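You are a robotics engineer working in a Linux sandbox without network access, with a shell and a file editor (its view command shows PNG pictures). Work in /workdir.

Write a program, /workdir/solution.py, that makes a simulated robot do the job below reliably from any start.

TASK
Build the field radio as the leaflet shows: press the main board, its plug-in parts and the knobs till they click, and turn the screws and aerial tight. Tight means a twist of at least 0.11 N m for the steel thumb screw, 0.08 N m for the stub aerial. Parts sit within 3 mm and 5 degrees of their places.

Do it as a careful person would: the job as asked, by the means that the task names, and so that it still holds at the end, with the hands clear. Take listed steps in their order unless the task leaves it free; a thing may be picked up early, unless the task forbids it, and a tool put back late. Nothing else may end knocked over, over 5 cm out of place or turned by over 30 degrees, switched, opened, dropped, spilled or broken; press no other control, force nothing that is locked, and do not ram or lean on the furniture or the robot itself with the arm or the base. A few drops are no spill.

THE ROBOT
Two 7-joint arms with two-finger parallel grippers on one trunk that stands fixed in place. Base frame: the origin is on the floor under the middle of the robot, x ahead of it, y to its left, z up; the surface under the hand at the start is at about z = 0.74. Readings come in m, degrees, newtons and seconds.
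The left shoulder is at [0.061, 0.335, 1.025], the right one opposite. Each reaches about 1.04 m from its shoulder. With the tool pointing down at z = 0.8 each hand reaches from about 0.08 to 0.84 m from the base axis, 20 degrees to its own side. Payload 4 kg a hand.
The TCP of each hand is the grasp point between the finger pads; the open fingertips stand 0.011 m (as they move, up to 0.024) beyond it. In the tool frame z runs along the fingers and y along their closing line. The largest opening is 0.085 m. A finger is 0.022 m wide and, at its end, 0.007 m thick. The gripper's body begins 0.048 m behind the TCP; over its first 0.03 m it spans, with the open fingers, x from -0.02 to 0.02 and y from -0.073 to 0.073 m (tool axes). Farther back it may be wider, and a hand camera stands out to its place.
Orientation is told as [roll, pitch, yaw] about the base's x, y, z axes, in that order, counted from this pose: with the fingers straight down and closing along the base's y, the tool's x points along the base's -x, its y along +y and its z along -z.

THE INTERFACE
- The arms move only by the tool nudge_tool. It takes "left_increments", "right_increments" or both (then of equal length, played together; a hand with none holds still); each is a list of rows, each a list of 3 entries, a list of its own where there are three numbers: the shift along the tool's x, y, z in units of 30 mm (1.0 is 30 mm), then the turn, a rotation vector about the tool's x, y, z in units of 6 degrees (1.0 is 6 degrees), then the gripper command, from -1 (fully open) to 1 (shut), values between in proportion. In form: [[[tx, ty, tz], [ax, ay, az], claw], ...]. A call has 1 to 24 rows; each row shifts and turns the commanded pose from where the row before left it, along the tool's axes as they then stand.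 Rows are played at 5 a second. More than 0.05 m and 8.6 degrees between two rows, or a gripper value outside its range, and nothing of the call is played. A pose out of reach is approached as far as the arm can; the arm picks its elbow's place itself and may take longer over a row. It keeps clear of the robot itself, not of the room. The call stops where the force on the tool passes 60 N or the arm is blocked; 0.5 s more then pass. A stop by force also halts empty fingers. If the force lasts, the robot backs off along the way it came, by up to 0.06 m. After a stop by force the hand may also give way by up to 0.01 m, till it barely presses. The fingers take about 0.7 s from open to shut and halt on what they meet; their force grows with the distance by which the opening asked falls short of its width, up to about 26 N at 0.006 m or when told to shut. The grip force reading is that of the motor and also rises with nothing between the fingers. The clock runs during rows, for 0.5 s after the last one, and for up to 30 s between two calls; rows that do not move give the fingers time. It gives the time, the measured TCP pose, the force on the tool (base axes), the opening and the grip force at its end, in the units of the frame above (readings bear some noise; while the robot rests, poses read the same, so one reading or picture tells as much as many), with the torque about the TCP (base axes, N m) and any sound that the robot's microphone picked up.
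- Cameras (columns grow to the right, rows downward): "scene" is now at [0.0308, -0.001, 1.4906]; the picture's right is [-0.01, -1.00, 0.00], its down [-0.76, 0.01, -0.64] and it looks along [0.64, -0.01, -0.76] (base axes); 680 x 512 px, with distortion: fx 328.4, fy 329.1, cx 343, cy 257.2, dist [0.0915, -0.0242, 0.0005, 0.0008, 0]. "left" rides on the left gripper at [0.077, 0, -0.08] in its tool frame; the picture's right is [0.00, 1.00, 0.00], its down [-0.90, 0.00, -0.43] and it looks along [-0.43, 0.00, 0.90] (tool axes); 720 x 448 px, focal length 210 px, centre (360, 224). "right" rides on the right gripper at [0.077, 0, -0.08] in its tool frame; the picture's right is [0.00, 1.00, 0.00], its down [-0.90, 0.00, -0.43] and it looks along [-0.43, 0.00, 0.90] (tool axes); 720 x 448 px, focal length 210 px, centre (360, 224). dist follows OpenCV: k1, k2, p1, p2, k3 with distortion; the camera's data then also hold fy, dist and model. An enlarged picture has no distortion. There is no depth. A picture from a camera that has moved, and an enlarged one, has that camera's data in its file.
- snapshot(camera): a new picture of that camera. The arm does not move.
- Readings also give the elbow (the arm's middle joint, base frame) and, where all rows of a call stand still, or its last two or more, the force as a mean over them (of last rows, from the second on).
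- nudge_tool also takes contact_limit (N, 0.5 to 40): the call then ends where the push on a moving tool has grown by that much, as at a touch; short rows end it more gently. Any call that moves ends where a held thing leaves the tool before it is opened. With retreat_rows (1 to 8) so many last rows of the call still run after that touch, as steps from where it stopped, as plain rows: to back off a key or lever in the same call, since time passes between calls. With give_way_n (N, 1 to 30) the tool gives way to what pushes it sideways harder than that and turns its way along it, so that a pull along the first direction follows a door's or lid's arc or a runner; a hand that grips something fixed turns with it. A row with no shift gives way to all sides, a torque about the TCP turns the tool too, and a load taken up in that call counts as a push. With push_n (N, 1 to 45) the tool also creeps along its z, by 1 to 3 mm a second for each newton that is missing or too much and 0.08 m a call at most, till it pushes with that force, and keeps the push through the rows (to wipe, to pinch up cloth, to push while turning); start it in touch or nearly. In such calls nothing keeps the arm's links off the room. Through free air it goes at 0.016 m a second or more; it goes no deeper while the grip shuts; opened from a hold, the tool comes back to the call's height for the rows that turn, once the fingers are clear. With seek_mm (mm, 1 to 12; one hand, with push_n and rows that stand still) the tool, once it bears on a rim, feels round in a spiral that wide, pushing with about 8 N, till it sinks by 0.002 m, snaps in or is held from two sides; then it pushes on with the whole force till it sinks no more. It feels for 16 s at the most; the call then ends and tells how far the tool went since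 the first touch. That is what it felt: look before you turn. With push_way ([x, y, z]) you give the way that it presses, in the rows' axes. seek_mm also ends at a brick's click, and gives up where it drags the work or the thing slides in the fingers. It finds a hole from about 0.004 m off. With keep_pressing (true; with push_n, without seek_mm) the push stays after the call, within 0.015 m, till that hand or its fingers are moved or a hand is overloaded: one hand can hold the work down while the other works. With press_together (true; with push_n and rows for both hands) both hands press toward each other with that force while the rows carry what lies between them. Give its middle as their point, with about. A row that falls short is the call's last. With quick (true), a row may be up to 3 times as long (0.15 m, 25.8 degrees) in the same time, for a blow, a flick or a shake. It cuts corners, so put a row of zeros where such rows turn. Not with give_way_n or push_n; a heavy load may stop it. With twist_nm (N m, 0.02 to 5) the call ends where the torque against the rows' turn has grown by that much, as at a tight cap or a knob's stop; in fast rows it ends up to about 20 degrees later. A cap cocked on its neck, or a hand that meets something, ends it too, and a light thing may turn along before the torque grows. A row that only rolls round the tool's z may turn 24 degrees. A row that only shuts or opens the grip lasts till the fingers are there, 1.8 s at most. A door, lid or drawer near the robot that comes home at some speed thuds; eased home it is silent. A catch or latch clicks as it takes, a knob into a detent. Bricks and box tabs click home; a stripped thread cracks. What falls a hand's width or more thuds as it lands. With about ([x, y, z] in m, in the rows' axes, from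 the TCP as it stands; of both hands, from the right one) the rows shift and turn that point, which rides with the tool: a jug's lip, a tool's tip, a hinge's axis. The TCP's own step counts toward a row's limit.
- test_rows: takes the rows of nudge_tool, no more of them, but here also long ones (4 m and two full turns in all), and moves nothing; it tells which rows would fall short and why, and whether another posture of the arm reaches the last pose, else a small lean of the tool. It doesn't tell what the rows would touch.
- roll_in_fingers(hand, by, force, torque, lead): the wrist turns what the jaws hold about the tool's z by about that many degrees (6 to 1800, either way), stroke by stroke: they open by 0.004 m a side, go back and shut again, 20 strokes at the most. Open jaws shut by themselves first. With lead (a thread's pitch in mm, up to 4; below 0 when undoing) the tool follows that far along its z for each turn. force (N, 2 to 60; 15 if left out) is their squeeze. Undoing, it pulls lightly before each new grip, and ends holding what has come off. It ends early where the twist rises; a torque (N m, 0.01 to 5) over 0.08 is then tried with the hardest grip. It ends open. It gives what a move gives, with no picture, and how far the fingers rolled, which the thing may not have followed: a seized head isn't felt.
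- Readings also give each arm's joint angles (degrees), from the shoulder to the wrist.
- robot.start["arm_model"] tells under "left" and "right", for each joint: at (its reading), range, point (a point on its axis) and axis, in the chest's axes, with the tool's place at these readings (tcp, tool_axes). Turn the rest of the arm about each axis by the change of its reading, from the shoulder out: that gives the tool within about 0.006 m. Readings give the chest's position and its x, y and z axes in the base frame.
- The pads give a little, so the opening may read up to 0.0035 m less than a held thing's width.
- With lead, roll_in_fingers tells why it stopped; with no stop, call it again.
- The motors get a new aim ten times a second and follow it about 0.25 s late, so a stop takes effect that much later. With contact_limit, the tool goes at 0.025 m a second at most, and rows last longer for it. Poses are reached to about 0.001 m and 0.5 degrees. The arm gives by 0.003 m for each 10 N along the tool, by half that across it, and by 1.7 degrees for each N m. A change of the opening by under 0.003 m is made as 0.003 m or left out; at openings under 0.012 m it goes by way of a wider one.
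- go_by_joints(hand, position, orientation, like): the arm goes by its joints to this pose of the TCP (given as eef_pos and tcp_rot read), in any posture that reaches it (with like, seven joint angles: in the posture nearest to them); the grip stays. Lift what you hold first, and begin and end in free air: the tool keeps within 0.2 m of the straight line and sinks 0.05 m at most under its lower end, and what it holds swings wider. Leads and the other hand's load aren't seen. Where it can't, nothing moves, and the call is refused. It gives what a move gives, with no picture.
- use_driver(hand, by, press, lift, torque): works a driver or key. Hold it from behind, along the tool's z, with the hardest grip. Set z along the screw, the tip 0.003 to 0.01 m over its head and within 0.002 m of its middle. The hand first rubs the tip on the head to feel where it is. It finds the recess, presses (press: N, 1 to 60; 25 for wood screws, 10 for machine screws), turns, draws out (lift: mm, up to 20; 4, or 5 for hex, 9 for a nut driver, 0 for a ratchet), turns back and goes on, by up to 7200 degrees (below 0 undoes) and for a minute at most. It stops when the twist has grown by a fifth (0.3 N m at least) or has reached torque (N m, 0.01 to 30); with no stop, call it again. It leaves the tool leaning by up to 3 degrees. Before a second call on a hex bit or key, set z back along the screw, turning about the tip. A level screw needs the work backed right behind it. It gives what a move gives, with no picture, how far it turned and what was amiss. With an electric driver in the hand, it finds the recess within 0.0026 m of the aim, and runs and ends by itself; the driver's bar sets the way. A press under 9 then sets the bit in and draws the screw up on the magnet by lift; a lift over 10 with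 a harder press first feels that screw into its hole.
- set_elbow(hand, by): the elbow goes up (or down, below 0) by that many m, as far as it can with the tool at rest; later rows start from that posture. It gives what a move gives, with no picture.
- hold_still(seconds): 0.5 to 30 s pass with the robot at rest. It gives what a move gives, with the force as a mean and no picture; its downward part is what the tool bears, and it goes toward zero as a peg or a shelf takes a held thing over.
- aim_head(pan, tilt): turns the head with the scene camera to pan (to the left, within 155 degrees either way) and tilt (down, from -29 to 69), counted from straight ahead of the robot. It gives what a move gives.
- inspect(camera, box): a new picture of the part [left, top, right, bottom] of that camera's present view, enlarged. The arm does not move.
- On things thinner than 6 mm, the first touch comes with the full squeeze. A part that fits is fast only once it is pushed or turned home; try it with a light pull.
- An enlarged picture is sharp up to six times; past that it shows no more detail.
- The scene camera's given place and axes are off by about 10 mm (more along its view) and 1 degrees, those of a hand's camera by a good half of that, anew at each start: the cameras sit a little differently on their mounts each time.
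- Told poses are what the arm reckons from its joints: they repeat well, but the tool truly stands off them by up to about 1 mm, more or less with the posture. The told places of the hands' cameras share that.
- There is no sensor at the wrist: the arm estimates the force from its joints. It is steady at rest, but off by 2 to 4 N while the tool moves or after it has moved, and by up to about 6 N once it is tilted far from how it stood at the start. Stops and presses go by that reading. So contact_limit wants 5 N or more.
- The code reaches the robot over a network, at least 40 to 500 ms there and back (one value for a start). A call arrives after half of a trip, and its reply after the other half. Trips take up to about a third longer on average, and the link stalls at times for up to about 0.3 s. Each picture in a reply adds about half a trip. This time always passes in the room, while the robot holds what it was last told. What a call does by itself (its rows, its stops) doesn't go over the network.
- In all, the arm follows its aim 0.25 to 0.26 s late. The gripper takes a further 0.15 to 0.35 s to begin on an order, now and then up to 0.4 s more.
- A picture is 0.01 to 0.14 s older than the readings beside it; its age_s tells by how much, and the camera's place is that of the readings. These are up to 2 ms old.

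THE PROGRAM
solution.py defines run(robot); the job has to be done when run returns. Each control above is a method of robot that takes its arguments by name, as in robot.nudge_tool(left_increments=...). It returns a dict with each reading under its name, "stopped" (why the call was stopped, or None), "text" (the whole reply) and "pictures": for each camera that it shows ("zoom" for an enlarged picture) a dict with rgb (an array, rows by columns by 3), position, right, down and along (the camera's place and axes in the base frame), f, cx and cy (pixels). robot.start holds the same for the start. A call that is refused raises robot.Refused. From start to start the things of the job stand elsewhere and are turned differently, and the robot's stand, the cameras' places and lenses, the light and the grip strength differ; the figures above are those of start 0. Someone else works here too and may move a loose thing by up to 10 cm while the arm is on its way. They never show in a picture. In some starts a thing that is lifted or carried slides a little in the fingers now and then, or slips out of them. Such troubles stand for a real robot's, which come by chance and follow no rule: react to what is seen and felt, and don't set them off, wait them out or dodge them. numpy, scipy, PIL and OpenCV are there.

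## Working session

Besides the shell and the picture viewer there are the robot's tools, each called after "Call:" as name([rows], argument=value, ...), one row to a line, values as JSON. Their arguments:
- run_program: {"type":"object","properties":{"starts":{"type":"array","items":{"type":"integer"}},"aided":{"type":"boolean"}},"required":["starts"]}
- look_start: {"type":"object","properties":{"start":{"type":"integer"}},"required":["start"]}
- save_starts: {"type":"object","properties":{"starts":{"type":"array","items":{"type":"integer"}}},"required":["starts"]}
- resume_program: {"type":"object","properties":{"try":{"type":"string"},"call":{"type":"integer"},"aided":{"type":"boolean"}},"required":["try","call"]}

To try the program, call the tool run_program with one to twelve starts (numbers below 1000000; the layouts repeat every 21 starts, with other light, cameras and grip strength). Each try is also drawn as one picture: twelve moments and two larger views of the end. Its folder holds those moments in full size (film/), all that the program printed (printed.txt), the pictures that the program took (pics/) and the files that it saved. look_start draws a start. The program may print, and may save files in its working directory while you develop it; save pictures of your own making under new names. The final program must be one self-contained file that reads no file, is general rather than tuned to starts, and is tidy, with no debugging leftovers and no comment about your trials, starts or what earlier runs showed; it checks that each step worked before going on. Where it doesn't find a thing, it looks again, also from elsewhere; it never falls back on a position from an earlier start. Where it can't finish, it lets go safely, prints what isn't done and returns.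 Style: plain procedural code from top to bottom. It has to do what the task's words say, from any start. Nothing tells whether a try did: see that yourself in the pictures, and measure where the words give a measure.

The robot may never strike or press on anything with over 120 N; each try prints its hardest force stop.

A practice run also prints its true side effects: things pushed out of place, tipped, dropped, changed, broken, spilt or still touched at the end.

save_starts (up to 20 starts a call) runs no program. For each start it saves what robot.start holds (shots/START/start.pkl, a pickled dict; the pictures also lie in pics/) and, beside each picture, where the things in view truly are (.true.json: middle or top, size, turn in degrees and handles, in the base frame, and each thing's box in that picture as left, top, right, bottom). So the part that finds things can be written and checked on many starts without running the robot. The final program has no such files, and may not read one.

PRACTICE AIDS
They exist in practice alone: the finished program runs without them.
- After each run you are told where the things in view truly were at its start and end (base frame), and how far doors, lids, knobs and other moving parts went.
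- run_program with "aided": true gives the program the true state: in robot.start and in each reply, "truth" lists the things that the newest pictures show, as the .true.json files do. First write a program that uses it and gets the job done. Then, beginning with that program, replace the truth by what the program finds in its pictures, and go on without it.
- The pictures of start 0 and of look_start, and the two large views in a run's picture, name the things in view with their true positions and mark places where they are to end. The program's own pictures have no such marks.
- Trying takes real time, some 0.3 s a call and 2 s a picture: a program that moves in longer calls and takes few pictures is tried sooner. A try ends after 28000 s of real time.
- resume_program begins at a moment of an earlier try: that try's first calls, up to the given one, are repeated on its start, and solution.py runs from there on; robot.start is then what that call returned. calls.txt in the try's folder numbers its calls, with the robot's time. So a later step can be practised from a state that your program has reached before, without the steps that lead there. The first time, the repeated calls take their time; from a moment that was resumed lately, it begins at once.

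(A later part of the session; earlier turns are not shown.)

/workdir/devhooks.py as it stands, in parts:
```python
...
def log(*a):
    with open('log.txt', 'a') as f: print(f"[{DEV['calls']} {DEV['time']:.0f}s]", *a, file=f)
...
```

Call:
run_program(starts=[4,5,9,13], aided=true)

```text
start 4: the program ran to its end; ended at 573 s after 374 calls; force stops 0; side effects: none; picture: runs/012_start4/film.png
truly, at the start (base frame, m): orange battery middle [0.509, 0.32, 0.759], turned 108.0 degrees; radio lid middle [0.77, 0.35, 0.78], turned -90.0 degrees; green main board middle [0.645, 0.345, 0.771], turned -90.0 degrees; red tuner module middle [0.727, -0.103, 0.76], turned 92.0 degrees; blue processor module middle [0.869, -0.279, 0.75], turned 158.0 degrees; purple display module middle [0.76, -0.321, 0.761], turned -124.0 degrees; silver crystal middle [0.611, 0.097, 0.758], turned 89.0 degrees; black buzzer middle [0.604, -0.417, 0.749], turned 30.0 degrees; tin shield middle [0.522, 0.107, 0.762], turned -178.0 degrees; steel thumb screw middle [0.542, -0.167, 0.762], turned 142.0 degrees; steel thumb screw middle [0.662, -0.114, 0.762], turned -88.0 degrees; steel thumb screw middle [0.493, -0.045, 0.748], turned 161.0 degrees; steel thumb screw middle [0.846, -0.333, 0.762], turned 135.0 degrees; black radio knob middle [0.551, -0.062, 0.761], turned -155.0 degrees; black radio knob middle [0.637, -0.196, 0.761], turned 24.0 degrees; black radio knob middle [0.835, -0.133, 0.761], turned 97.0 degrees
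truly, at the end (base frame, m): orange battery middle [0.709, -0.021, 0.775], turned 89.0 degrees; radio lid middle [0.771, 0.35, 0.78], turned -90.0 degrees; green main board middle [0.716, 0.081, 0.767], turned -90.0 degrees; blue processor module middle [0.87, -0.279, 0.749], turned 160.0 degrees; purple display module middle [0.673, -0.001, 0.771], turned 149.0 degrees; silver crystal middle [0.612, 0.097, 0.758], turned 89.0 degrees; black buzzer middle [0.604, -0.417, 0.749], turned 30.0 degrees; tin shield middle [0.716, 0.133, 0.775], turned 90.0 degrees; steel thumb screw middle [0.543, -0.166, 0.762], turned 79.0 degrees; steel thumb screw middle [0.661, -0.114, 0.762], turned -156.0 degrees; steel thumb screw middle [0.493, -0.045, 0.748], turned 161.0 degrees; steel thumb screw middle [0.845, -0.334, 0.762], turned -147.0 degrees; black radio knob middle [0.551, -0.062, 0.761], turned -155.0 degrees; black radio knob middle [0.637, -0.196, 0.761], turned 24.0 degrees; black radio knob middle [0.835, -0.133, 0.761], turned 97.0 degrees; stub aerial middle [0.68, -0.31, 0.799], turned -90.0 degrees

start 5: the program ran to its end; ended at 602 s after 392 calls; force stops 0; side effects: none; picture: runs/012_start5/film.png
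truly, at the start (base frame, m): orange battery middle [0.568, 0.398, 0.761], turned 138.0 degrees; radio lid middle [0.77, 0.4, 0.78], turned -90.0 degrees; green main board middle [0.645, 0.395, 0.771], turned -90.0 degrees; red tuner module middle [0.806, 0.051, 0.76], turned -120.0 degrees; blue processor module middle [0.804, 0.151, 0.76], turned 124.0 degrees; purple display module middle [0.636, -0.272, 0.761], turned -24.0 degrees; silver crystal middle [0.501, -0.186, 0.749], turned 146.0 degrees; black buzzer middle [0.696, -0.225, 0.761], turned -31.0 degrees; tin shield middle [0.835, -0.261, 0.762], turned -134.0 degrees; steel thumb screw middle [0.513, -0.04, 0.762], turned 154.0 degrees; steel thumb screw middle [0.559, -0.006, 0.762], turned -23.0 degrees; steel thumb screw middle [0.586, 0.088, 0.762], turned -86.0 degrees; steel thumb screw middle [0.716, -0.319, 0.753], turned -101.0 degrees; black radio knob middle [0.635, -0.135, 0.761], turned -159.0 degrees; black radio knob middle [0.591, -0.125, 0.761], turned 127.0 degrees; black radio knob middle [0.76, -0.123, 0.761], turned 106.0 degrees
truly, at the end (base frame, m): orange battery middle [0.707, 0.031, 0.766], turned 90.0 degrees; radio lid middle [0.771, 0.4, 0.78], turned -90.0 degrees; green main board middle [0.716, 0.13, 0.775], turned -90.0 degrees; red tuner module middle [0.626, 0.324, 0.76], turned -90.0 degrees; blue processor module middle [0.805, 0.151, 0.76], turned 124.0 degrees; purple display module middle [0.716, 0.074, 0.779], turned -90.0 degrees; silver crystal middle [0.501, -0.186, 0.749], turned 146.0 degrees; black buzzer middle [0.716, 0.105, 0.782], turned -94.0 degrees; tin shield middle [0.716, 0.182, 0.787], turned -90.0 degrees; steel thumb screw middle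 [0.515, -0.039, 0.762], turned 66.0 degrees; steel thumb screw middle [0.56, -0.005, 0.762], turned 65.0 degrees; steel thumb screw middle [0.588, 0.088, 0.762], turned -1.0 degrees; steel thumb screw middle [0.718, -0.32, 0.752], turned -65.0 degrees; black radio knob middle [0.636, -0.135, 0.761], turned -159.0 degrees; black radio knob middle [0.592, -0.125, 0.761], turned 127.0 degrees; black radio knob middle [0.761, -0.123, 0.761], turned 106.0 degrees

start 9: the program ran to its end; ended at 570 s after 286 calls; force stops 0; side effects: none; picture: runs/012_start9/film.png
truly, at the start (base frame, m): orange battery middle [0.569, 0.337, 0.761], turned -94.0 degrees; radio lid middle [0.77, 0.3, 0.78], turned -90.0 degrees; green main board middle [0.645, 0.295, 0.771], turned -90.0 degrees; red tuner module middle [0.608, -0.316, 0.76], turned -110.0 degrees; blue processor module middle [0.848, -0.334, 0.76], turned -85.0 degrees; purple display module middle [0.747, -0.209, 0.761], turned 115.0 degrees; silver crystal middle [0.891, -0.406, 0.746], turned 32.0 degrees; black buzzer middle [0.678, -0.298, 0.761], turned 72.0 degrees; tin shield middle [0.726, -0.357, 0.762], turned -120.0 degrees; steel thumb screw middle [0.653, -0.188, 0.762], turned 26.0 degrees; steel thumb screw middle [0.605, -0.182, 0.762], turned 106.0 degrees; steel thumb screw middle [0.711, -0.123, 0.762], turned -123.0 degrees; steel thumb screw middle [0.738, -0.294, 0.764], turned 17.0 degrees; black radio knob middle [0.659, -0.259, 0.761], turned -45.0 degrees; black radio knob middle [0.526, -0.173, 0.761], turned 77.0 degrees; black radio knob middle [0.565, -0.047, 0.761], turned -81.0 degrees
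truly, at the end (base frame, m): orange battery middle [0.569, 0.337, 0.761], turned -94.0 degrees; radio lid middle [0.706, 0.019, 0.802], turned -90.0 degrees; green main board middle [0.648, 0.295, 0.771], turned -93.0 degrees; red tuner module middle [0.608, -0.316, 0.76], turned -110.0 degrees; blue processor module middle [0.848, -0.334, 0.76], turned -85.0 degrees; purple display module middle [0.747, -0.209, 0.761], turned 115.0 degrees; silver crystal middle [0.891, -0.406, 0.746], turned 32.0 degrees; black buzzer middle [0.678, -0.298, 0.761], turned 72.0 degrees; tin shield middle [0.726, -0.357, 0.762], turned -120.0 degrees; steel thumb screw middle [0.653, -0.189, 0.762], turned -63.0 degrees; steel thumb screw middle [0.656, -0.081, 0.794], turned -112.0 degrees; steel thumb screw middle [0.712, -0.124, 0.762], turned -33.0 degrees; steel thumb screw middle [0.603, 0.205, 0.762], turned -29.0 degrees; black radio knob middle [0.668, 0.027, 0.802], turned -5.0 degrees; black radio knob middle [0.526, -0.173, 0.761], turned 77.0 degrees; black radio knob middle [0.565, -0.047, 0.761], turned -81.0 degrees

start 13: the program ran to its end; ended at 507 s after 265 calls; force stops 0; side effects: radio screw3 is still touched; picture: runs/012_start13/film.png
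truly, at the start (base frame, m): orange battery middle [0.536, 0.199, 0.761], turned -24.0 degrees; radio lid middle [0.77, 0.35, 0.78], turned -90.0 degrees; green main board middle [0.645, 0.345, 0.771], turned -90.0 degrees; red tuner module middle [0.802, 0.129, 0.76], turned 72.0 degrees; blue processor module middle [0.519, -0.328, 0.76], turned 4.0 degrees; purple display module middle [0.801, 0.006, 0.761], turned -77.0 degrees; silver crystal middle [0.552, 0.069, 0.758], turned -24.0 degrees; black buzzer middle [0.568, 0.034, 0.761], turned -167.0 degrees; tin shield middle [0.766, -0.348, 0.762], turned -169.0 degrees; steel thumb screw middle [0.6, -0.124, 0.762], turned 75.0 degrees; steel thumb screw middle [0.616, -0.051, 0.762], turned 2.0 degrees; steel thumb screw middle [0.816, -0.249, 0.762], turned 81.0 degrees; steel thumb screw middle [0.662, -0.244, 0.762], turned 177.0 degrees; black radio knob middle [0.653, -0.158, 0.761], turned -1.0 degrees; black radio knob middle [0.52, -0.18, 0.761], turned -95.0 degrees; black radio knob middle [0.587, -0.345, 0.761], turned 31.0 degrees
truly, at the end (base frame, m): orange battery middle [0.535, 0.201, 0.761], turned -23.0 degrees; radio lid middle [0.728, 0.065, 0.809], turned -96.0 degrees; green main board middle [0.644, 0.346, 0.771], turned -90.0 degrees; red tuner module middle [0.799, 0.129, 0.76], turned 71.0 degrees; blue processor module middle [0.513, -0.326, 0.76], turned 3.0 degrees; purple display module middle [0.797, 0.006, 0.761], turned -77.0 degrees; silver crystal middle [0.549, 0.072, 0.758], turned -24.0 degrees; black buzzer middle [0.565, 0.036, 0.761], turned -167.0 degrees; tin shield middle [0.759, -0.348, 0.762], turned -169.0 degrees; steel thumb screw middle [0.668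, -0.028, 0.808], turned 130.0 degrees; steel thumb screw middle [0.612, -0.048, 0.762], turned 91.0 degrees; steel thumb screw middle [0.565, -0.11, 0.803], turned -163.0 degrees; black radio knob middle [0.538, -0.115, 0.761], turned -78.0 degrees; black radio knob middle [0.581, -0.343, 0.761], turned 30.0 degrees; stub aerial middle [0.674, -0.309, 0.799], turned -90.0 degrees; field radio work board middle [0.682, 0.071, 0.753], turned -90.0 degrees
```

```bash
cd /workdir; cut -c1-330 runs/012_start5/log.txt | grep -v '^  File\|^    \|^Traceback' | head -120
```

```text
[69 97s] [('case', [705.0, 119.0, 777.0], 0), ('lid', [770.0, 399.0, 782.0], 684), ('bar', [567.0, -155.0, 757.0], 271), ('display', [636.0, -272.0, 761.0], 259), ('tuner', [805.0, 51.0, 761.0], 128), ('battery', [568.0, 399.0, 760.0], 189), ('processor', [803.0, 150.0, 760.0], 171), ('display holder', [794.0, -220.0, 759.0], 17
[69 97s] CHECKPOINT survey cpu 56
[69 97s] route board 0.6 [('left', [644.0, 395.0, 766.0], 0), ('left', [715.0, 131.0, 761.0], 1)]
[77 141s] close board 369 [1.7 0.7]
[77 141s] route board 0.6 [('left', [645.0, 396.0, 767.0], 1), ('left', [715.0, 131.0, 761.0], 1)]
[81 148s]   nudge_tool {'contact_limit': 10} z 812.9 F [ 1.8  0.3 -2. ] w 31.7 | left joints allow a turn about the tool's z of: [110.0, -310.0]
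[82 150s] pick board left short -0.0 width 17.7 17.6 lean 1.0
[84 151s] held board [0.68 0.43 0.59 0.48 0.47] [ 0.4 -0.1  0.3 -0.3 -0.   0.2]
[84 151s] route board 0.1 [('left', [0.0, 0.0, 0.0], 0), ('left', [715.0, 131.0, 761.0], 1)]
[90 157s] radio case 552 0.83 [-0.3  2.5  1.3  0.3  0.7 -0.5]
[93 160s] radio case 459 0.76 [ 0.  -0.2  0.   0.  -0.1  0. ]
[94 160s] held board [0.68 0.46 0.56 0.68 0.68] [-0.4  0.3 -0.   0.  -0.3 -0.1]
[95 164s] CHECKPOINT board lined up left cpu 59
[95 164s] home [714.95 128.12 788.69] lean 0.5623391167876585 base [704.61 120.98 753.09]
[96 164s] TRUTH [('green main board', [714.0, 131.0, 776.0], -90.0, 1)]
[97 166s]   nudge_tool {'contact_limit': 6} z 799.1 F [ 2.2  0.  -0.2] w 17.6 | left joints allow a turn about the tool's z of: [110.0, -260.0]
[97 166s] SHORT 2.3118127844245464
[98 169s]   nudge_tool {'push_n': 10} z 791.0 F [0.2 1.1 4.1] w 17.6 | left joints allow a turn about the tool's z of: [110.0, -260.0]
[98 169s] SHORT 2.2118127844246374
[99 172s]   nudge_tool {'push_n': 18} z 790.9 F [-1.8  1.9  9.6] w 17.6 | left joints allow a turn about the tool's z of: [110.0, -270.0]
[99 172s] SHORT 2.011812784424478
[100 174s]   nudge_tool {'push_n': 26} z 790.7 F [-5.5  2.7 17.4] w 17.6 | left joints allow a turn about the tool's z of: [110.0, -270.0] heard: snap
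[100 174s] SHORT 1.2118127844246374
[101 176s]   nudge_tool {'push_n': 34} z 789.9 F [-10.    5.   25.6] w 17.6 | left joints allow a turn about the tool's z of: [110.0, -270.0]
[101 176s] SHORT -0.6881872155754536
[105 180s] TRUTH [('green main board', [716.0, 131.0, 767.0], -90.0, 0)]
[105 180s] CHECKPOINT board done cpu 60
[105 180s] route display 3.0 [('left', [636.0, -272.0, 752.0], 21), ('left', [714.0, 77.0, 765.0], 20)]
[111 188s] close display 276 [1.6 2.1]
[111 188s] route display 3.7 [('left', [635.0, -271.0, 753.0], 29), ('left', [714.0, 77.0, 765.0], 30)]
[115 195s]   nudge_tool {'contact_limit': 10} z 797.0 F [ 2.   1.2 -0.7] w 42.2 | left joints allow a turn about the tool's z of: [220.0, -160.0]
[116 197s] pick display left short -0.3 width 28 28.2 lean 29.0
[118 199s] held display [0.85 0.77 0.57 0.57 0.83] [0.1 0.2 0.  1.6 1.7 1. ]
[118 199s] route display 0.9 [('left', [0.0, 0.0, 0.0], 28), ('left', [714.0, 77.0, 765.0], 29)]
[124 207s] radio board 120 0.45 [ 1.3 -1.1 -0.6 -0.  -0.5 -0. ]
[127 210s] radio board 99 0.76 [ 0.   0.9  1.6 -0.   0.5 -0.1]
[128 210s] held display [0.66 0.61 0.88 0.79 0.86] [-2.  -0.2  0.7  3.4 -1.   2.1]
[129 213s] CHECKPOINT display lined up left cpu 62
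[129 213s] home [717.52  82.36 792.36] lean 30.07782689815135 base [716.02 132.68 763.01]
[130 213s] TRUTH [('purple display module', [716.0, 75.0, 788.0], -90.0, 2)]
[131 216s]   nudge_tool {'contact_limit': 6} z 804.0 F [ 1.2  0.6 -2. ] w 28.2 | left joints allow a turn about the tool's z of: [110.0, -270.0] stopped in row 3 (left hand): the force on the tool changed by as much as was asked; the commanded pose now lies on the row's line, as far along as the tool got
[131 216s] SHORT 3.8444982412269155
[132 218s]   nudge_tool {'push_n': 10} z 796.2 F [1.1 1.9 0.7] w 28.2 | left joints allow a turn about the tool's z of: [110.0, -270.0]
[132 218s] SHORT 3.4444982412268246
[133 220s]   nudge_tool {'push_n': 18} z 795.8 F [-3.5  4.5 10.3] w 28.2 | left joints allow a turn about the tool's z of: [110.0, -270.0] heard: snap
[133 220s] SHORT -1.85550175877313
[134 223s]   nudge_tool {'push_n': 26} z 790.5 F [-7.8  4.7 17.7] w 28.2 | left joints allow a turn about the tool's z of: [110.0, -270.0]
[134 223s] SHORT -2.0555017587731754
[135 226s]   nudge_tool {'push_n': 34} z 790.3 F [-11.7   6.8  25.8] w 28.2 | left joints allow a turn about the tool's z of: [110.0, -270.0]
[135 226s] SHORT -2.255501758773107
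[139 230s] TRUTH [('purple display module', [716.0, 75.0, 775.0], -90.0, 2)]
[139 230s] CHECKPOINT display done cpu 62
[139 230s] route processor 5.8 [('left', [803.0, 151.0, 752.0], 10), ('left', [716.0, 151.0, 766.0], 10)]
[145 237s] close processor 236 [2.1 3.5]
[145 237s] FAILED processor Traceback (most recent call last):
<run_path>.Trouble: there is no way to bring the processor to its place

[145 237s] route tuner 10.2 [('left', [805.0, 52.0, 753.0], 10), ('left', [625.0, 325.0, 752.0], 10), ('left', [625.0, 325.0, 752.0], 0), ('left', [716.0, 185.0, 765.0], 0)]
[151 249s] close tuner 225 [0.4 2.2]
[151 249s] route tuner 10.2 [('left', [806.0, 52.0, 753.0], 10), ('left', [625.0, 325.0, 752.0], 10), ('left', [625.0, 325.0, 752.0], 0), ('left', [716.0, 185.0, 765.0], 0)]
[155 257s]   nudge_tool {'contact_limit': 10} z 798.2 F [ 2.   1.6 -0.1] w 35.5 | left joints allow a turn about the tool's z of: [170.0, -180.0]
[156 259s] pick tuner left short 0.3 width 21.0 20.8 lean 14.0
[158 261s] held tuner [0.6  0.64 0.6  0.47 0.53] [ 0.2 -0.4  0.  -1.   3.2  0.6]
[158 261s] route tuner 5.3 [('left', [0.0, 0.0, 0.0], 7), ('left', [625.0, 325.0, 752.0], 7), ('left', [625.0, 325.0, 752.0], 0), ('left', [716.0, 185.0, 765.0], 0)]
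[161 267s] held tuner [0.77 0.51 0.57 0.81 0.57] [-2.  -0.3  2.9 -1.6 -0.1 -1. ]
[165 272s]   nudge_tool {'contact_limit': 5} z 800.5 F [ 0.4  0.5 -1.2] w 20.8 | left joints allow a turn about the tool's z of: [220.0, -220.0] stopped in row 5 (left hand): the force on the tool changed by as much as was asked; the commanded pose now lies on the row's line, as far along as the tool got
[165 272s] set down, short 10.5
[167 275s] route tuner 1.3 [('left', [625.0, 324.0, 760.0], 0), ('left', [716.0, 185.0, 765.0], 0)]
[173 280s] close tuner 213 [7.2 1.8]
[173 280s] route tuner 1.3 [('left', [625.0, 324.0, 753.0], 2), ('left', [716.0, 185.0, 765.0], 0)]
[177 286s]   nudge_tool {'contact_limit': 10} z 807.0 F [ 0.3 -0.6 -0.7] w 28.8 | left joints allow a turn about the tool's z of: [220.0, -210.0]
[178 288s] pick tuner left short 1.9 width 14.7 0.0 lean 2.0
[180 291s] FAILED tuner Traceback (most recent call last):
<run_path>.Trouble: the fingers missed the tuner

[180 291s] route buzzer 4.3 [('right', [695.0, -225.0, 752.0], 31), ('right', [716.0, 108.0, 766.0], 30)]
[188 302s] close buzzer 113 [ 1.5 55.5]
[188 302s] route buzzer 3.8 [('right', [694.0, -226.0, 752.0], 32), ('right', [716.0, 108.0, 766.0], 30)]
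[194 313s] close buzzer 111 [  0.9 119.8]
[194 313s] route buzzer 5.9 [('right', [694.0, -227.0, 752.0], 30), ('right', [716.0, 108.0, 766.0], 30)]
[200 322s] close buzzer 107 [  1.6 152.7]
[200 322s] route buzzer 3.1 [('right', [694.0, -226.0, 752.0], 29), ('right', [716.0, 108.0, 766.0], 30)]
[204 328s]   nudge_tool {'contact_limit': 10} z 803.7 F [ 0.  -1.1  0.8] w 28.8 | right joints allow a turn about the tool's z of: [260.0, -120.0]
[205 330s] pick buzzer right short 0.8 width 15 14.7 lean 29.0
[207 332s] held buzzer [0.27 0.27 0.29 0.23 0.32] [-3.4 -0.8  1.4  4.4 -3.7 -4.4]
[207 332s] route buzzer 5.2 [('right', [0.0, 0.0, 0.0], 27), ('right', [630.0, -50.0, 752.0], 27), ('left', [630.0, -50.0, 752.0], 0), ('left', [716.0, 108.0, 766.0], 0)]
[210 336s] held buzzer [0.33 0.26 0.23 0.26 0.17] [ 0.1  0.1  0.  -0.3  0.4  0.5]
[214 341s]   nudge_tool {'contact_limit': 5} z 801.6 F [-0.1 -1.   0.3] w 14.7 | right joints allow a turn about the tool's z of: [230.0, -140.0]
[214 341s] set down, short 1.8
[216 345s] route buzzer 0.5 [('left', [631.0, -51.0, 752.0], 0), ('left', [716.0, 108.0, 766.0], 0)]
[224 357s] close buzzer 111 [ 4.3 45.3]
[224 357s] route buzzer 1.0 [('left', [631.0, -47.0, 753.0], 1), ('left', [716.0, 108.0, 766.0], 0)]
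[230 364s] close buzzer 119 [  0.5 105.6]
[230 364s] route buzzer 0.6 [('left', [630.0, -46.0, 753.0], 0), ('left', [716.0, 108.0, 766.0], 0)]
[234 372s]   nudge_tool {'contact_limit': 10} z 805.4 F [ 0.5  0.2 -2.2] w 29.1 | left joints allow a turn about the tool's z of: [170.0, -210.0]
[235 373s] pick buzzer left short -1.0 width 15 14.7 lean 0.0
[237 375s] held buzzer [0.28 0.27 0.34 0.28 0.33] [ 1.9 -0.1 -4.9 -0.2 -4.8 -0.1]
[237 375s] route buzzer 4.5 [('left', [0.0, 0.0, 0.0], 5), ('left', [630.0, -50.0, 752.0], 5), ('left', [630.0, -50.0, 752.0], 0), ('left', [716.0, 108.0, 766.0], 0)]
[240 379s] held buzzer [0.38 0.44 0.43 0.61 0.38] [-0.6 -0.2  2.7 -0.3  0.4 -0.1]
[244 385s]   nudge_tool {'contact_limit': 5} z 800.3 F [ 0.3 -0.6 -1.7] w 14.7 | left joints allow a turn about the tool's z of: [200.0, -190.0] stopped in row 6 (left hand): the force on the tool changed by as much as was asked; the commanded pose now lies on the row's line, as far along as the tool got
[244 385s] set down, short 3.9
[246 388s] route buzzer 0.5 [('left', [630.0, -51.0, 754.0], 0), ('left', [716.0, 108.0, 766.0], 0)]
[252 393s] close buzzer 118 [ 1.1 95.9]
[252 393s] route buzzer 0.5 [('left', [630.0, -51.0, 753.0], 3), ('left', [716.0, 108.0, 766.0], 0)]
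[256 399s]   nudge_tool {'contact_limit': 10} z 804.7 F [ 0.8  0.1 -1.3] w 29.1 | left joints allow a turn about the tool's z of: [200.0, -180.0]
[257 400s] pick buzzer left short 0.4 width 15 14.7 lean 3.0
[259 402s] held buzzer [0.57 0.48 0.66 0.48 0.69] [ 1.5 -0.4 -0.9 -0.3 -8.  -0. ]
[259 402s] route buzzer 4.5 [('left', [0.0, 0.0, 0.0], 8), ('left', [630.0, -50.0, 752.0], 8), ('left', [630.0, -50.0, 752.0], 0), ('left', [716.0, 108.0, 766.0], 0)]
[262 406s] held buzzer [0.69 0.62 0.48 0.79 0.73] [-1.   0.   1.6 -1.5  6.2  4.9]
[266 412s]   nudge_tool {'contact_limit': 5} z 804.1 F [0.8 0.9 1.6] w 14.7 | left joints allow a turn about the tool's z of: [210.0, -170.0]
[266 412s] set down, short 2.6
[268 416s] route buzzer 0.5 [('left', [629.0, -50.0, 752.0], 1), ('left', [716.0, 108.0, 766.0], 0)]
[274 421s] close buzzer 119 [ 1.2 95.9]
[274 421s] route buzzer 0.5 [('left', [630.0, -50.0, 753.0], 3), ('left', [716.0, 108.0, 766.0], 0)]
[278 427s]   nudge_tool {'contact_limit': 10} z 806.2 F [ 0.9  1.6 -1.8] w 28.8 | left joints allow a turn about the tool's z of: [200.0, -180.0]
[279 429s] pick buzzer left short -0.2 width 15 14.7 lean 3.0
[281 430s] held buzzer [0.78 0.49 0.48 0.57 0.52] [ 0.1 -0.4  0.2 -0.7 -2.1 -0.1]
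[281 430s] route buzzer 0.1 [('left', [0.0, 0.0, 0.0], 2), ('left', [716.0, 108.0, 766.0], 2)]
[287 439s] radio board 226 0.81 [-0.  -0.1 -0.5  0.5 -0.1  0.1]
[290 442s] radio board 169 0.76 [ 0.1  0.9 -0.3  0.2 -0.3  0.1]
```

```bash
cd /workdir && cat > lg.sh <<'E'
#!/bin/bash
# lg.sh run [from] [to] [pattern]
grep -v '^  File\|^    \|^Traceback\|^$' /workdir/runs/$1/log.txt | sed -E "s/(left|right) joints allow a turn about the tool's z of: \[[^]]*\]//g; s/: the force on the tool changed by as much as was asked; the commanded pose now lies on the row's line, as far along as the tool got//; s/nudge_tool //; s/([0-9]\.[0-9]{2})[0-9]+/\1/g; s/\.0,/,/g; s/\.0\]/]/g; s/'//g; s/  +/ /g" | awk -v a=${2:-0} -v b=${3:-99999} '{n=substr($1,2)+0; if(substr($1,1,1)!="[") n=last; last=n; if(n>=a&&n<=b) print}' | grep -E "${4:-.}" | cut -c1-${W:-260}
E
chmod +x lg.sh; ./lg.sh 012_start5 290 | grep -v 'route\|CHECK'; echo; ./lg.sh 012_start9 70 | grep -v 'route\|CHECK'
```

```text
[290 442s] radio board 169 0.76 [ 0.1 0.9 -0.3 0.2 -0.3 0.1]
[291 442s] held buzzer [0.78 0.69 0.71 0.52 0.59] [-0.9 0. -0.5 0.4 0.6 -0. ]
[292 446s] home [715.36 108.02 797.09] lean 1.12 base [716.03 133.47 762.24]
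[293 446s] TRUTH [(black buzzer, [716, 106, 785], -56, 2)]
[294 448s] {contact_limit: 6} z 810.2 F [ 1.3 0.1 -0.5] w 14.7 | stopped in row 4 (left hand)
[294 448s] SHORT 7.81
[295 451s] {push_n: 10} z 804.9 F [ 0.8 1. -0.6] w 14.7 | 
[295 451s] SHORT 7.71
[296 453s] {push_n: 18} z 804.8 F [-2.9 2.4 9.3] w 14.7 | 
[296 453s] SHORT 7.71
[297 456s] {push_n: 26} z 804.8 F [-7. 3.9 18.2] w 14.7 | 
[297 456s] SHORT 7.71
[298 458s] {push_n: 34} z 804.8 F [-10.1 5.2 25.8] w 14.7 | 
[298 458s] SHORT 7.51
[302 462s] TRUTH [(black buzzer, [716, 106, 780], -57, 2)]
[310 478s] close crystal 21 [ 4.2 63.2]
[322 493s] FAILED crystal Traceback (most recent call last):
<run_path>.Trouble: the crystal was not where it had been
[328 503s] close battery 173 [ 24.7 178.5]
[332 510s] {contact_limit: 10} z 807.0 F [1.5 0.1 0.8] w 62.1 | 
[333 512s] pick battery left short -0.5 width 48 48.0 lean 13.0
[335 514s] held battery [0.4 0.6 0.6 0.66 0.79] [ -1.6 -0.3 2.3 0.9 -10.5 -0.1]
[341 521s] radio case 319 0.66 [ 0.5 -1. -0.3 -0.1 0.4 -0.1]
[344 524s] radio case 253 0.61 [-0.1 0.1 -0.6 -0.4 -0.1 0.1]
[345 524s] held battery [0.85 0.77 0.81 0.41 0.67] [-0.6 -0.4 -0.4 0.2 1.8 0.1]
[346 528s] home [705.88 39.41 787.4 ] lean 13.83 base [706.35 120.66 752.17]
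[347 528s] TRUTH [(orange battery, [707, 31, 775], 90, 2)]
[348 531s] {contact_limit: 6} z 800.8 F [-0.7 -0.2 -0.3] w 48.0 | 
[348 531s] SHORT 3.49
[349 534s] {push_n: 10} z 790.9 F [ 0.7 -0.6 2.7] w 48.0 | 
[349 534s] SHORT 3.19
[350 536s] {push_n: 18} z 790.6 F [-0.9 0.9 9.2] w 48.0 | 
[350 536s] SHORT 2.99
[351 539s] {push_n: 26} z 790.4 F [-3. 1.1 18. ] w 48.0 | 
[351 539s] SHORT 2.69
[352 541s] {push_n: 34} z 790.1 F [-5.8 2.8 25.1] w 48.0 | 
[352 541s] SHORT 2.29
[356 545s] TRUTH [(orange battery, [707, 32, 765], 90, 0)]
[364 560s] close shield 272 [ 2.3 179.7]
[368 567s] {contact_limit: 10} z 802.6 F [1.3 0.2 0.5] w 44.5 | 
[369 569s] pick shield right short 0.2 width 30 30.09 lean 30.0
[371 570s] held shield [0.68 0.38 0.34 0.28 0.48] [-0.3 0.1 -0.1 -0.4 -0. -0.2]
[377 578s] radio board 378 0.61 [ 0.2 -1.8 0.8 -0.9 -0.1 0.3]
[380 582s] radio board 306 0.65 [-0.5 0.4 0.7 0.8 0.1 -0.1]
[381 582s] held shield [0.72 0.57 0.72 0.69 0.74] [ 0. 0.1 -0.4 -0. -2. -0.1]
[382 585s] home [710.31 183.34 796.24] lean 31.92 base [716.06 131.21 762.62]
[383 585s] TRUTH [(tin shield, [717, 184, 783], -90, 6)]
[384 587s] {contact_limit: 6} z 805.5 F [ 1. -0.6 0.9] w 30.1 | stopped in row 3 (right hand)
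[384 587s] SHORT 5.76
[385 589s] {push_n: 10} z 802.0 F [ 1.6 -1.8 0.5] w 30.1 | 
[385 589s] SHORT 2.96
[386 592s] {push_n: 18} z 799.2 F [-1.5 -4.3 9.8] w 30.1 | 
[386 592s] SHORT 2.26
[387 594s] {push_n: 26} z 798.5 F [-6.9 -8.4 18. ] w 30.1 | 
[387 594s] SHORT 1.96
[388 597s] {push_n: 34} z 798.2 F [-12.1 -12.3 26. ] w 30.1 | 
[388 597s] SHORT 1.26
[392 601s] TRUTH [(tin shield, [716, 181, 788], -90, 4)]

[70 93s] [(case, [704, 20, 778], 0), (lid, [770, 300, 783], 634), (bar, [567, -253, 759], 403), (tuner, [608, -315, 761], 144), (processor, [848, -333, 762], 201), (display, [746, -208, 761], 199), (battery, [568, 336, 761], 176), (display holder, [795, -319, 
[78 134s] close lid 1147 [2. 0.7]
[82 140s] {contact_limit: 10} z 828.5 F [ 0.4 -0.1 -0.4] w 25.9 | 
[83 142s] pick lid left short 0.8 width 12.2 12.8 lean 10.0
[85 143s] held lid [0.7 0.36 0.23 0.3 0.34] [ 0.9 0.3 -0.1 -0.9 -0.2 -0. ]
[91 149s] radio case 190 0.85 [-0.7 0.5 -0.7 -0.5 -0.1 0.1]
[94 151s] radio case 128 0.78 [-0.4 -1.1 0.9 0.7 0. 0.3]
[95 151s] held lid [0.78 0.5 0.78 0.78 0.28] [-0.1 0.6 0.9 0.5 0.4 -0.1]
[96 154s] home [712.94 27.4 831.72] lean 9.20 base [703.11 19.61 753.01]
[97 154s] TRUTH [(radio lid, [704, 18, 819], -90, 1)]
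[98 156s] {contact_limit: 6} z 847.2 F [ 3.2 0.1 -3. ] w 12.8 | 
[98 156s] SHORT 2.57
[99 159s] {push_n: 10} z 834.3 F [ 1.6 2.2 -0.7] w 12.8 | 
[99 159s] SHORT -0.62
[100 161s] {push_n: 18} z 831.1 F [1.3 2.8 7.5] w 13.1 | 
[100 161s] SHORT -0.72
[101 163s] {push_n: 26} z 831.0 F [-1.8 4.5 15.4] w 13.1 | 
[101 163s] SHORT -0.72
[102 166s] {push_n: 34} z 831.0 F [-5.5 6.4 23.7] w 13.1 | 
[102 166s] SHORT -8.02
[106 170s] TRUTH [(radio lid, [706, 19, 802], -90, 0)]
[114 185s] close screw 122 [4.2 1.8]
[118 193s] {contact_limit: 10} z 798.4 F [-4.3 0.6 -3.5] w 26.8 | 
[119 194s] pick screw right short 0.0 width 20 20.0 lean 40.0
[121 196s] held screw [0.34 0.35 0.38 0.35 0.4 ] [ 1.2 -0.5 1.5 -0.3 4.8 -4.6]
[128 207s] bar 247 [ 0.8 -2.5 0.3 -0.2 0.3 -0. ]
[131 209s] bar 233 [-0.1 0.4 0. 0.2 0.6 0.1]
[132 209s] held screw [0.46 0.66 0.49 0.61 0.69] [-0.8 0.4 2. -0.7 0.6 6.1]
[134 212s] {contact_limit: 6} z 802.7 F [-2.6 -0.3 -3.2] w 20.0 | 
[134 212s] in bar, short 0.6
[142 220s] close screw 89 [ 1.8 75.7]
[146 226s] {contact_limit: 10} z 810.4 F [0.7 2.5 0.1] w 34.4 | 
[147 227s] pick screw right short 0.2 width 20 20.0 lean 3.0
[149 228s] held screw [0.54 0.65 0.63 0.81 0.62] [-1.4 -0.3 2.7 5.3 -0.9 4.9]
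[155 232s] radio lid 247 0.49 [ 2.1 -1.1 -1.8 0.1 1.6 -0.9]
[158 234s] radio lid 234 0.5 [ 0. -0.5 1.4 0.1 -0.1 0.3]
[159 234s] held screw [0.53 0.56 0.61 0.6 0.62] [ 0.1 0.3 -1.1 1.8 -0.6 0. ]
[160 237s] home [655.43 -79.55 819.24] lean 6.17 base [704.88 17.63 784.62]
[161 237s] TRUTH [(steel thumb screw, [739, -295, 764], 6, 103)]
[162 239s] {contact_limit: 6} z 833.8 F [-1. 1.4 0.5] w 20.0 | stopped in row 4 (right hand)
[162 239s] SHORT 8.66
[163 241s] {push_n: 5} z 827.9 F [-1.7 2. 2.5] w 19.6 | 
[163 241s] SHORT 8.56
[164 241s] TRUTH [(steel thumb screw, [739, -295, 764], 2, 103)]
[165 303s] roll_in_fingers {hand: right, by: 1080, torque: 0.15, lead: 1.0} z 827.8 F [-1.9 1.4 6. ] w 19.6 | fingers rolled: 840.0 strokes: 6
[165 303s] SHORT 8.06
[166 303s] TRUTH [(steel thumb screw, [739, -296, 764], -24, 103)]
[167 364s] roll_in_fingers {hand: right, by: 1080, torque: 0.15, lead: 1.0} z 827.3 F [-1.9 2. -1. ] w 29.5 | fingers rolled: 750.0 strokes: 5
[167 364s] SHORT 5.76
[168 364s] TRUTH [(steel thumb screw, [739, -296, 764], -24, 103)]
[169 429s] roll_in_fingers {hand: right, by: 1080, torque: 0.15, lead: 1.0} z 825.0 F [-0.9 0.8 1.3] w 29.5 | fingers rolled: 605.0 strokes: 6 stopped: the twist at the wrist rose to the torque asked for
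[169 429s] SHORT 5.06
[170 429s] TRUTH [(steel thumb screw, [739, -296, 764], -24, 103)]
[174 432s] TRUTH [(steel thumb screw, [739, -296, 764], -24, 103)]
[180 439s] close screw 122 [ 7. 21.5]
[184 445s] {contact_limit: 10} z 799.6 F [-1.3 1.2 0.1] w 34.0 | 
[185 446s] pick screw right short 1.1 width 20 19.59 lean 6.0
[187 448s] held screw [0.66 0.72 0.33 0.45 0.38] [-0.4 0.2 1.8 4.8 -1.6 0.9]
[190 453s] held screw [0.34 0.58 0.46 0.75 0.51] [-2.4 -0.4 0.4 -5.2 2.2 1.2]
[194 457s] {contact_limit: 5} z 798.4 F [-2.7 1.9 -0.9] w 19.6 | 
[194 457s] set down, short 0.0
[204 474s] close screw 92 [7. 4.]
[208 479s] {contact_limit: 10} z 797.7 F [ 3.1 -0.1 -0.2] w 34.0 | 
[208 479s] pick screw left short 3.6 width 20 34.0 lean 43.0
[210 482s] FAILED screw Traceback (most recent call last):
<run_path>.Trouble: the fingers missed the screw
[218 492s] close knob 151 [ 2.8 135.1]
[222 497s] {contact_limit: 10} z 798.4 F [-2.1 0.5 -0.1] w 36.0 | 
[223 498s] pick knob right short -0.0 width 22.3 21.6 lean 1.0
[225 500s] held knob [0.72 0.65 0.58 0.36 0.37] [ 0.2 0.4 -0.5 0.7 0.4 0. ]
[231 505s] radio lid 741 0.81 [-0.9 0.9 0.3 -0.6 -0.9 0.1]
[234 508s] radio lid 661 0.78 [-0.1 -0. 0.1 0.1 -0.2 0. ]
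[235 508s] held knob [0.34 0.53 0.74 0.7 0.63] [-1.1 -0.3 -0.5 -0.7 -0. -5. ]
[236 511s] home [666.46 27.06 818.23] lean 0.21 base [703.83 18.53 785.03]
[237 511s] TRUTH [(black radio knob, [565, -47, 761], -81, 0)]
[238 513s] {contact_limit: 6} z 833.5 F [-1.7 -0.3 0.7] w 21.6 | stopped in row 4 (right hand)
[238 513s] SHORT 9.27
[239 515s] {push_n: 10} z 827.5 F [-2. 1. -2.1] w 21.6 | 
[239 515s] SHORT 9.57
[240 518s] {push_n: 18} z 827.8 F [-6.1 -3.3 9.8] w 21.6 | 
[240 518s] SHORT 2.07
[241 520s] {push_n: 26} z 820.3 F [-6.2 -1.4 10.2] w 21.6 | heard: snap
[241 520s] SHORT -0.42
[242 522s] {push_n: 34} z 817.8 F [-12. -6.6 25.9] w 21.6 | 
[242 522s] SHORT -3.12
[246 526s] TRUTH [(black radio knob, [565, -47, 761], -81, 0)]
[252 534s] close aerial 133 [1.7 0.8]
[256 540s] {contact_limit: 10} z 828.3 F [-1.9 0.7 -1. ] w 28.1 | 
[257 541s] pick aerial right short -0.3 width 14 14.8 lean 5.0
[259 543s] held aerial [0.44 0.51 0.5 0.48 0.68] [ 1.3 0.6 -0.8 -0.1 -0.4 5. ]
[264 547s] {} z 887.3 F [ 0.1 1.5 -0.9] w 14.0 | stopped in row 1 (right hand): the held thing left the tool; the commanded pose is now the measured one
[267 548s] radio lid 828 0.74 [ 1.6 1.1 0.3 -0.1 0.4 -0. ]
[270 551s] radio lid 713 0.73 [-0.2 -0. 0.3 0. -0.4 -0. ]
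[271 551s] held aerial [0.19 0.26 0.26 0.24 0.22] [ 0.9 -0.3 -2.1 -0.4 -16.6 -5.1]
[272 554s] home [710.06 -63.59 846.72] lean 22.26 base [705.25 19.61 785.62]
[273 554s] TRUTH [(stub aerial, [638, -116, 799], -73, 0)]
[274 556s] {contact_limit: 6} z 851.3 F [-1. 2. 0.2] w 0.0 | 
[274 556s] SHORT 0.07
[275 558s] {push_n: 5} z 846.8 F [0.2 0.4 1. ] w 0.0 | 
[275 558s] SHORT -14.32
[276 558s] TRUTH [(stub aerial, [638, -116, 799], -73, 0)]
[277 561s] roll_in_fingers {hand: right, by: 1080, torque: 0.15, lead: 1.0} z 832.4 F [0.8 0. 1.3] w 0.0 | fingers rolled: 0.0 strokes: 0 stopped: the jaws are shut, and hold nothing
[277 561s] SHORT -14.12
[278 561s] TRUTH [(stub aerial, [638, -116, 799], -73, 0)]
[279 564s] roll_in_fingers {hand: right, by: 1080, torque: 0.15, lead: 1.0} z 832.6 F [ 0.8 -0.1 1.2] w 0.0 | fingers rolled: 0.0 strokes: 0 stopped: the jaws are shut, and hold nothing
[279 564s] SHORT -14.12
[280 564s] TRUTH [(stub aerial, [638, -116, 799], -73, 0)]
[281 566s] roll_in_fingers {hand: right, by: 1080, torque: 0.15, lead: 1.0} z 832.6 F [ 0.7 -0.3 1.2] w 0.0 | fingers rolled: 0.0 strokes: 0 stopped: the jaws are shut, and hold nothing
[281 566s] SHORT -14.12
[282 566s] TRUTH [(stub aerial, [638, -116, 799], -73, 0)]
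[286 569s] TRUTH [(stub aerial, [638, -116, 799], -73, 0)]
```

```bash
cd /workdir && for r in 012_start9 012_start5; do python - <<E
import os,glob
t0=os.path.getmtime('runs/$r/solution.py');c={int(l.split()[0]):l.split()[1] for l in open('runs/$r/calls.txt')}
print([(int(os.path.basename(f)[:4]),c[int(os.path.basename(f)[:4])],round(os.path.getmtime(f)-t0)) for f in sorted(glob.glob('runs/$r/k/*'))][::4])
E
done
```

```text
Traceback (most recent call last):
  File "<stdin>", line 3, in <module>
KeyError: 0
Traceback (most recent call last):
  File "<stdin>", line 3, in <module>
KeyError: 0
```

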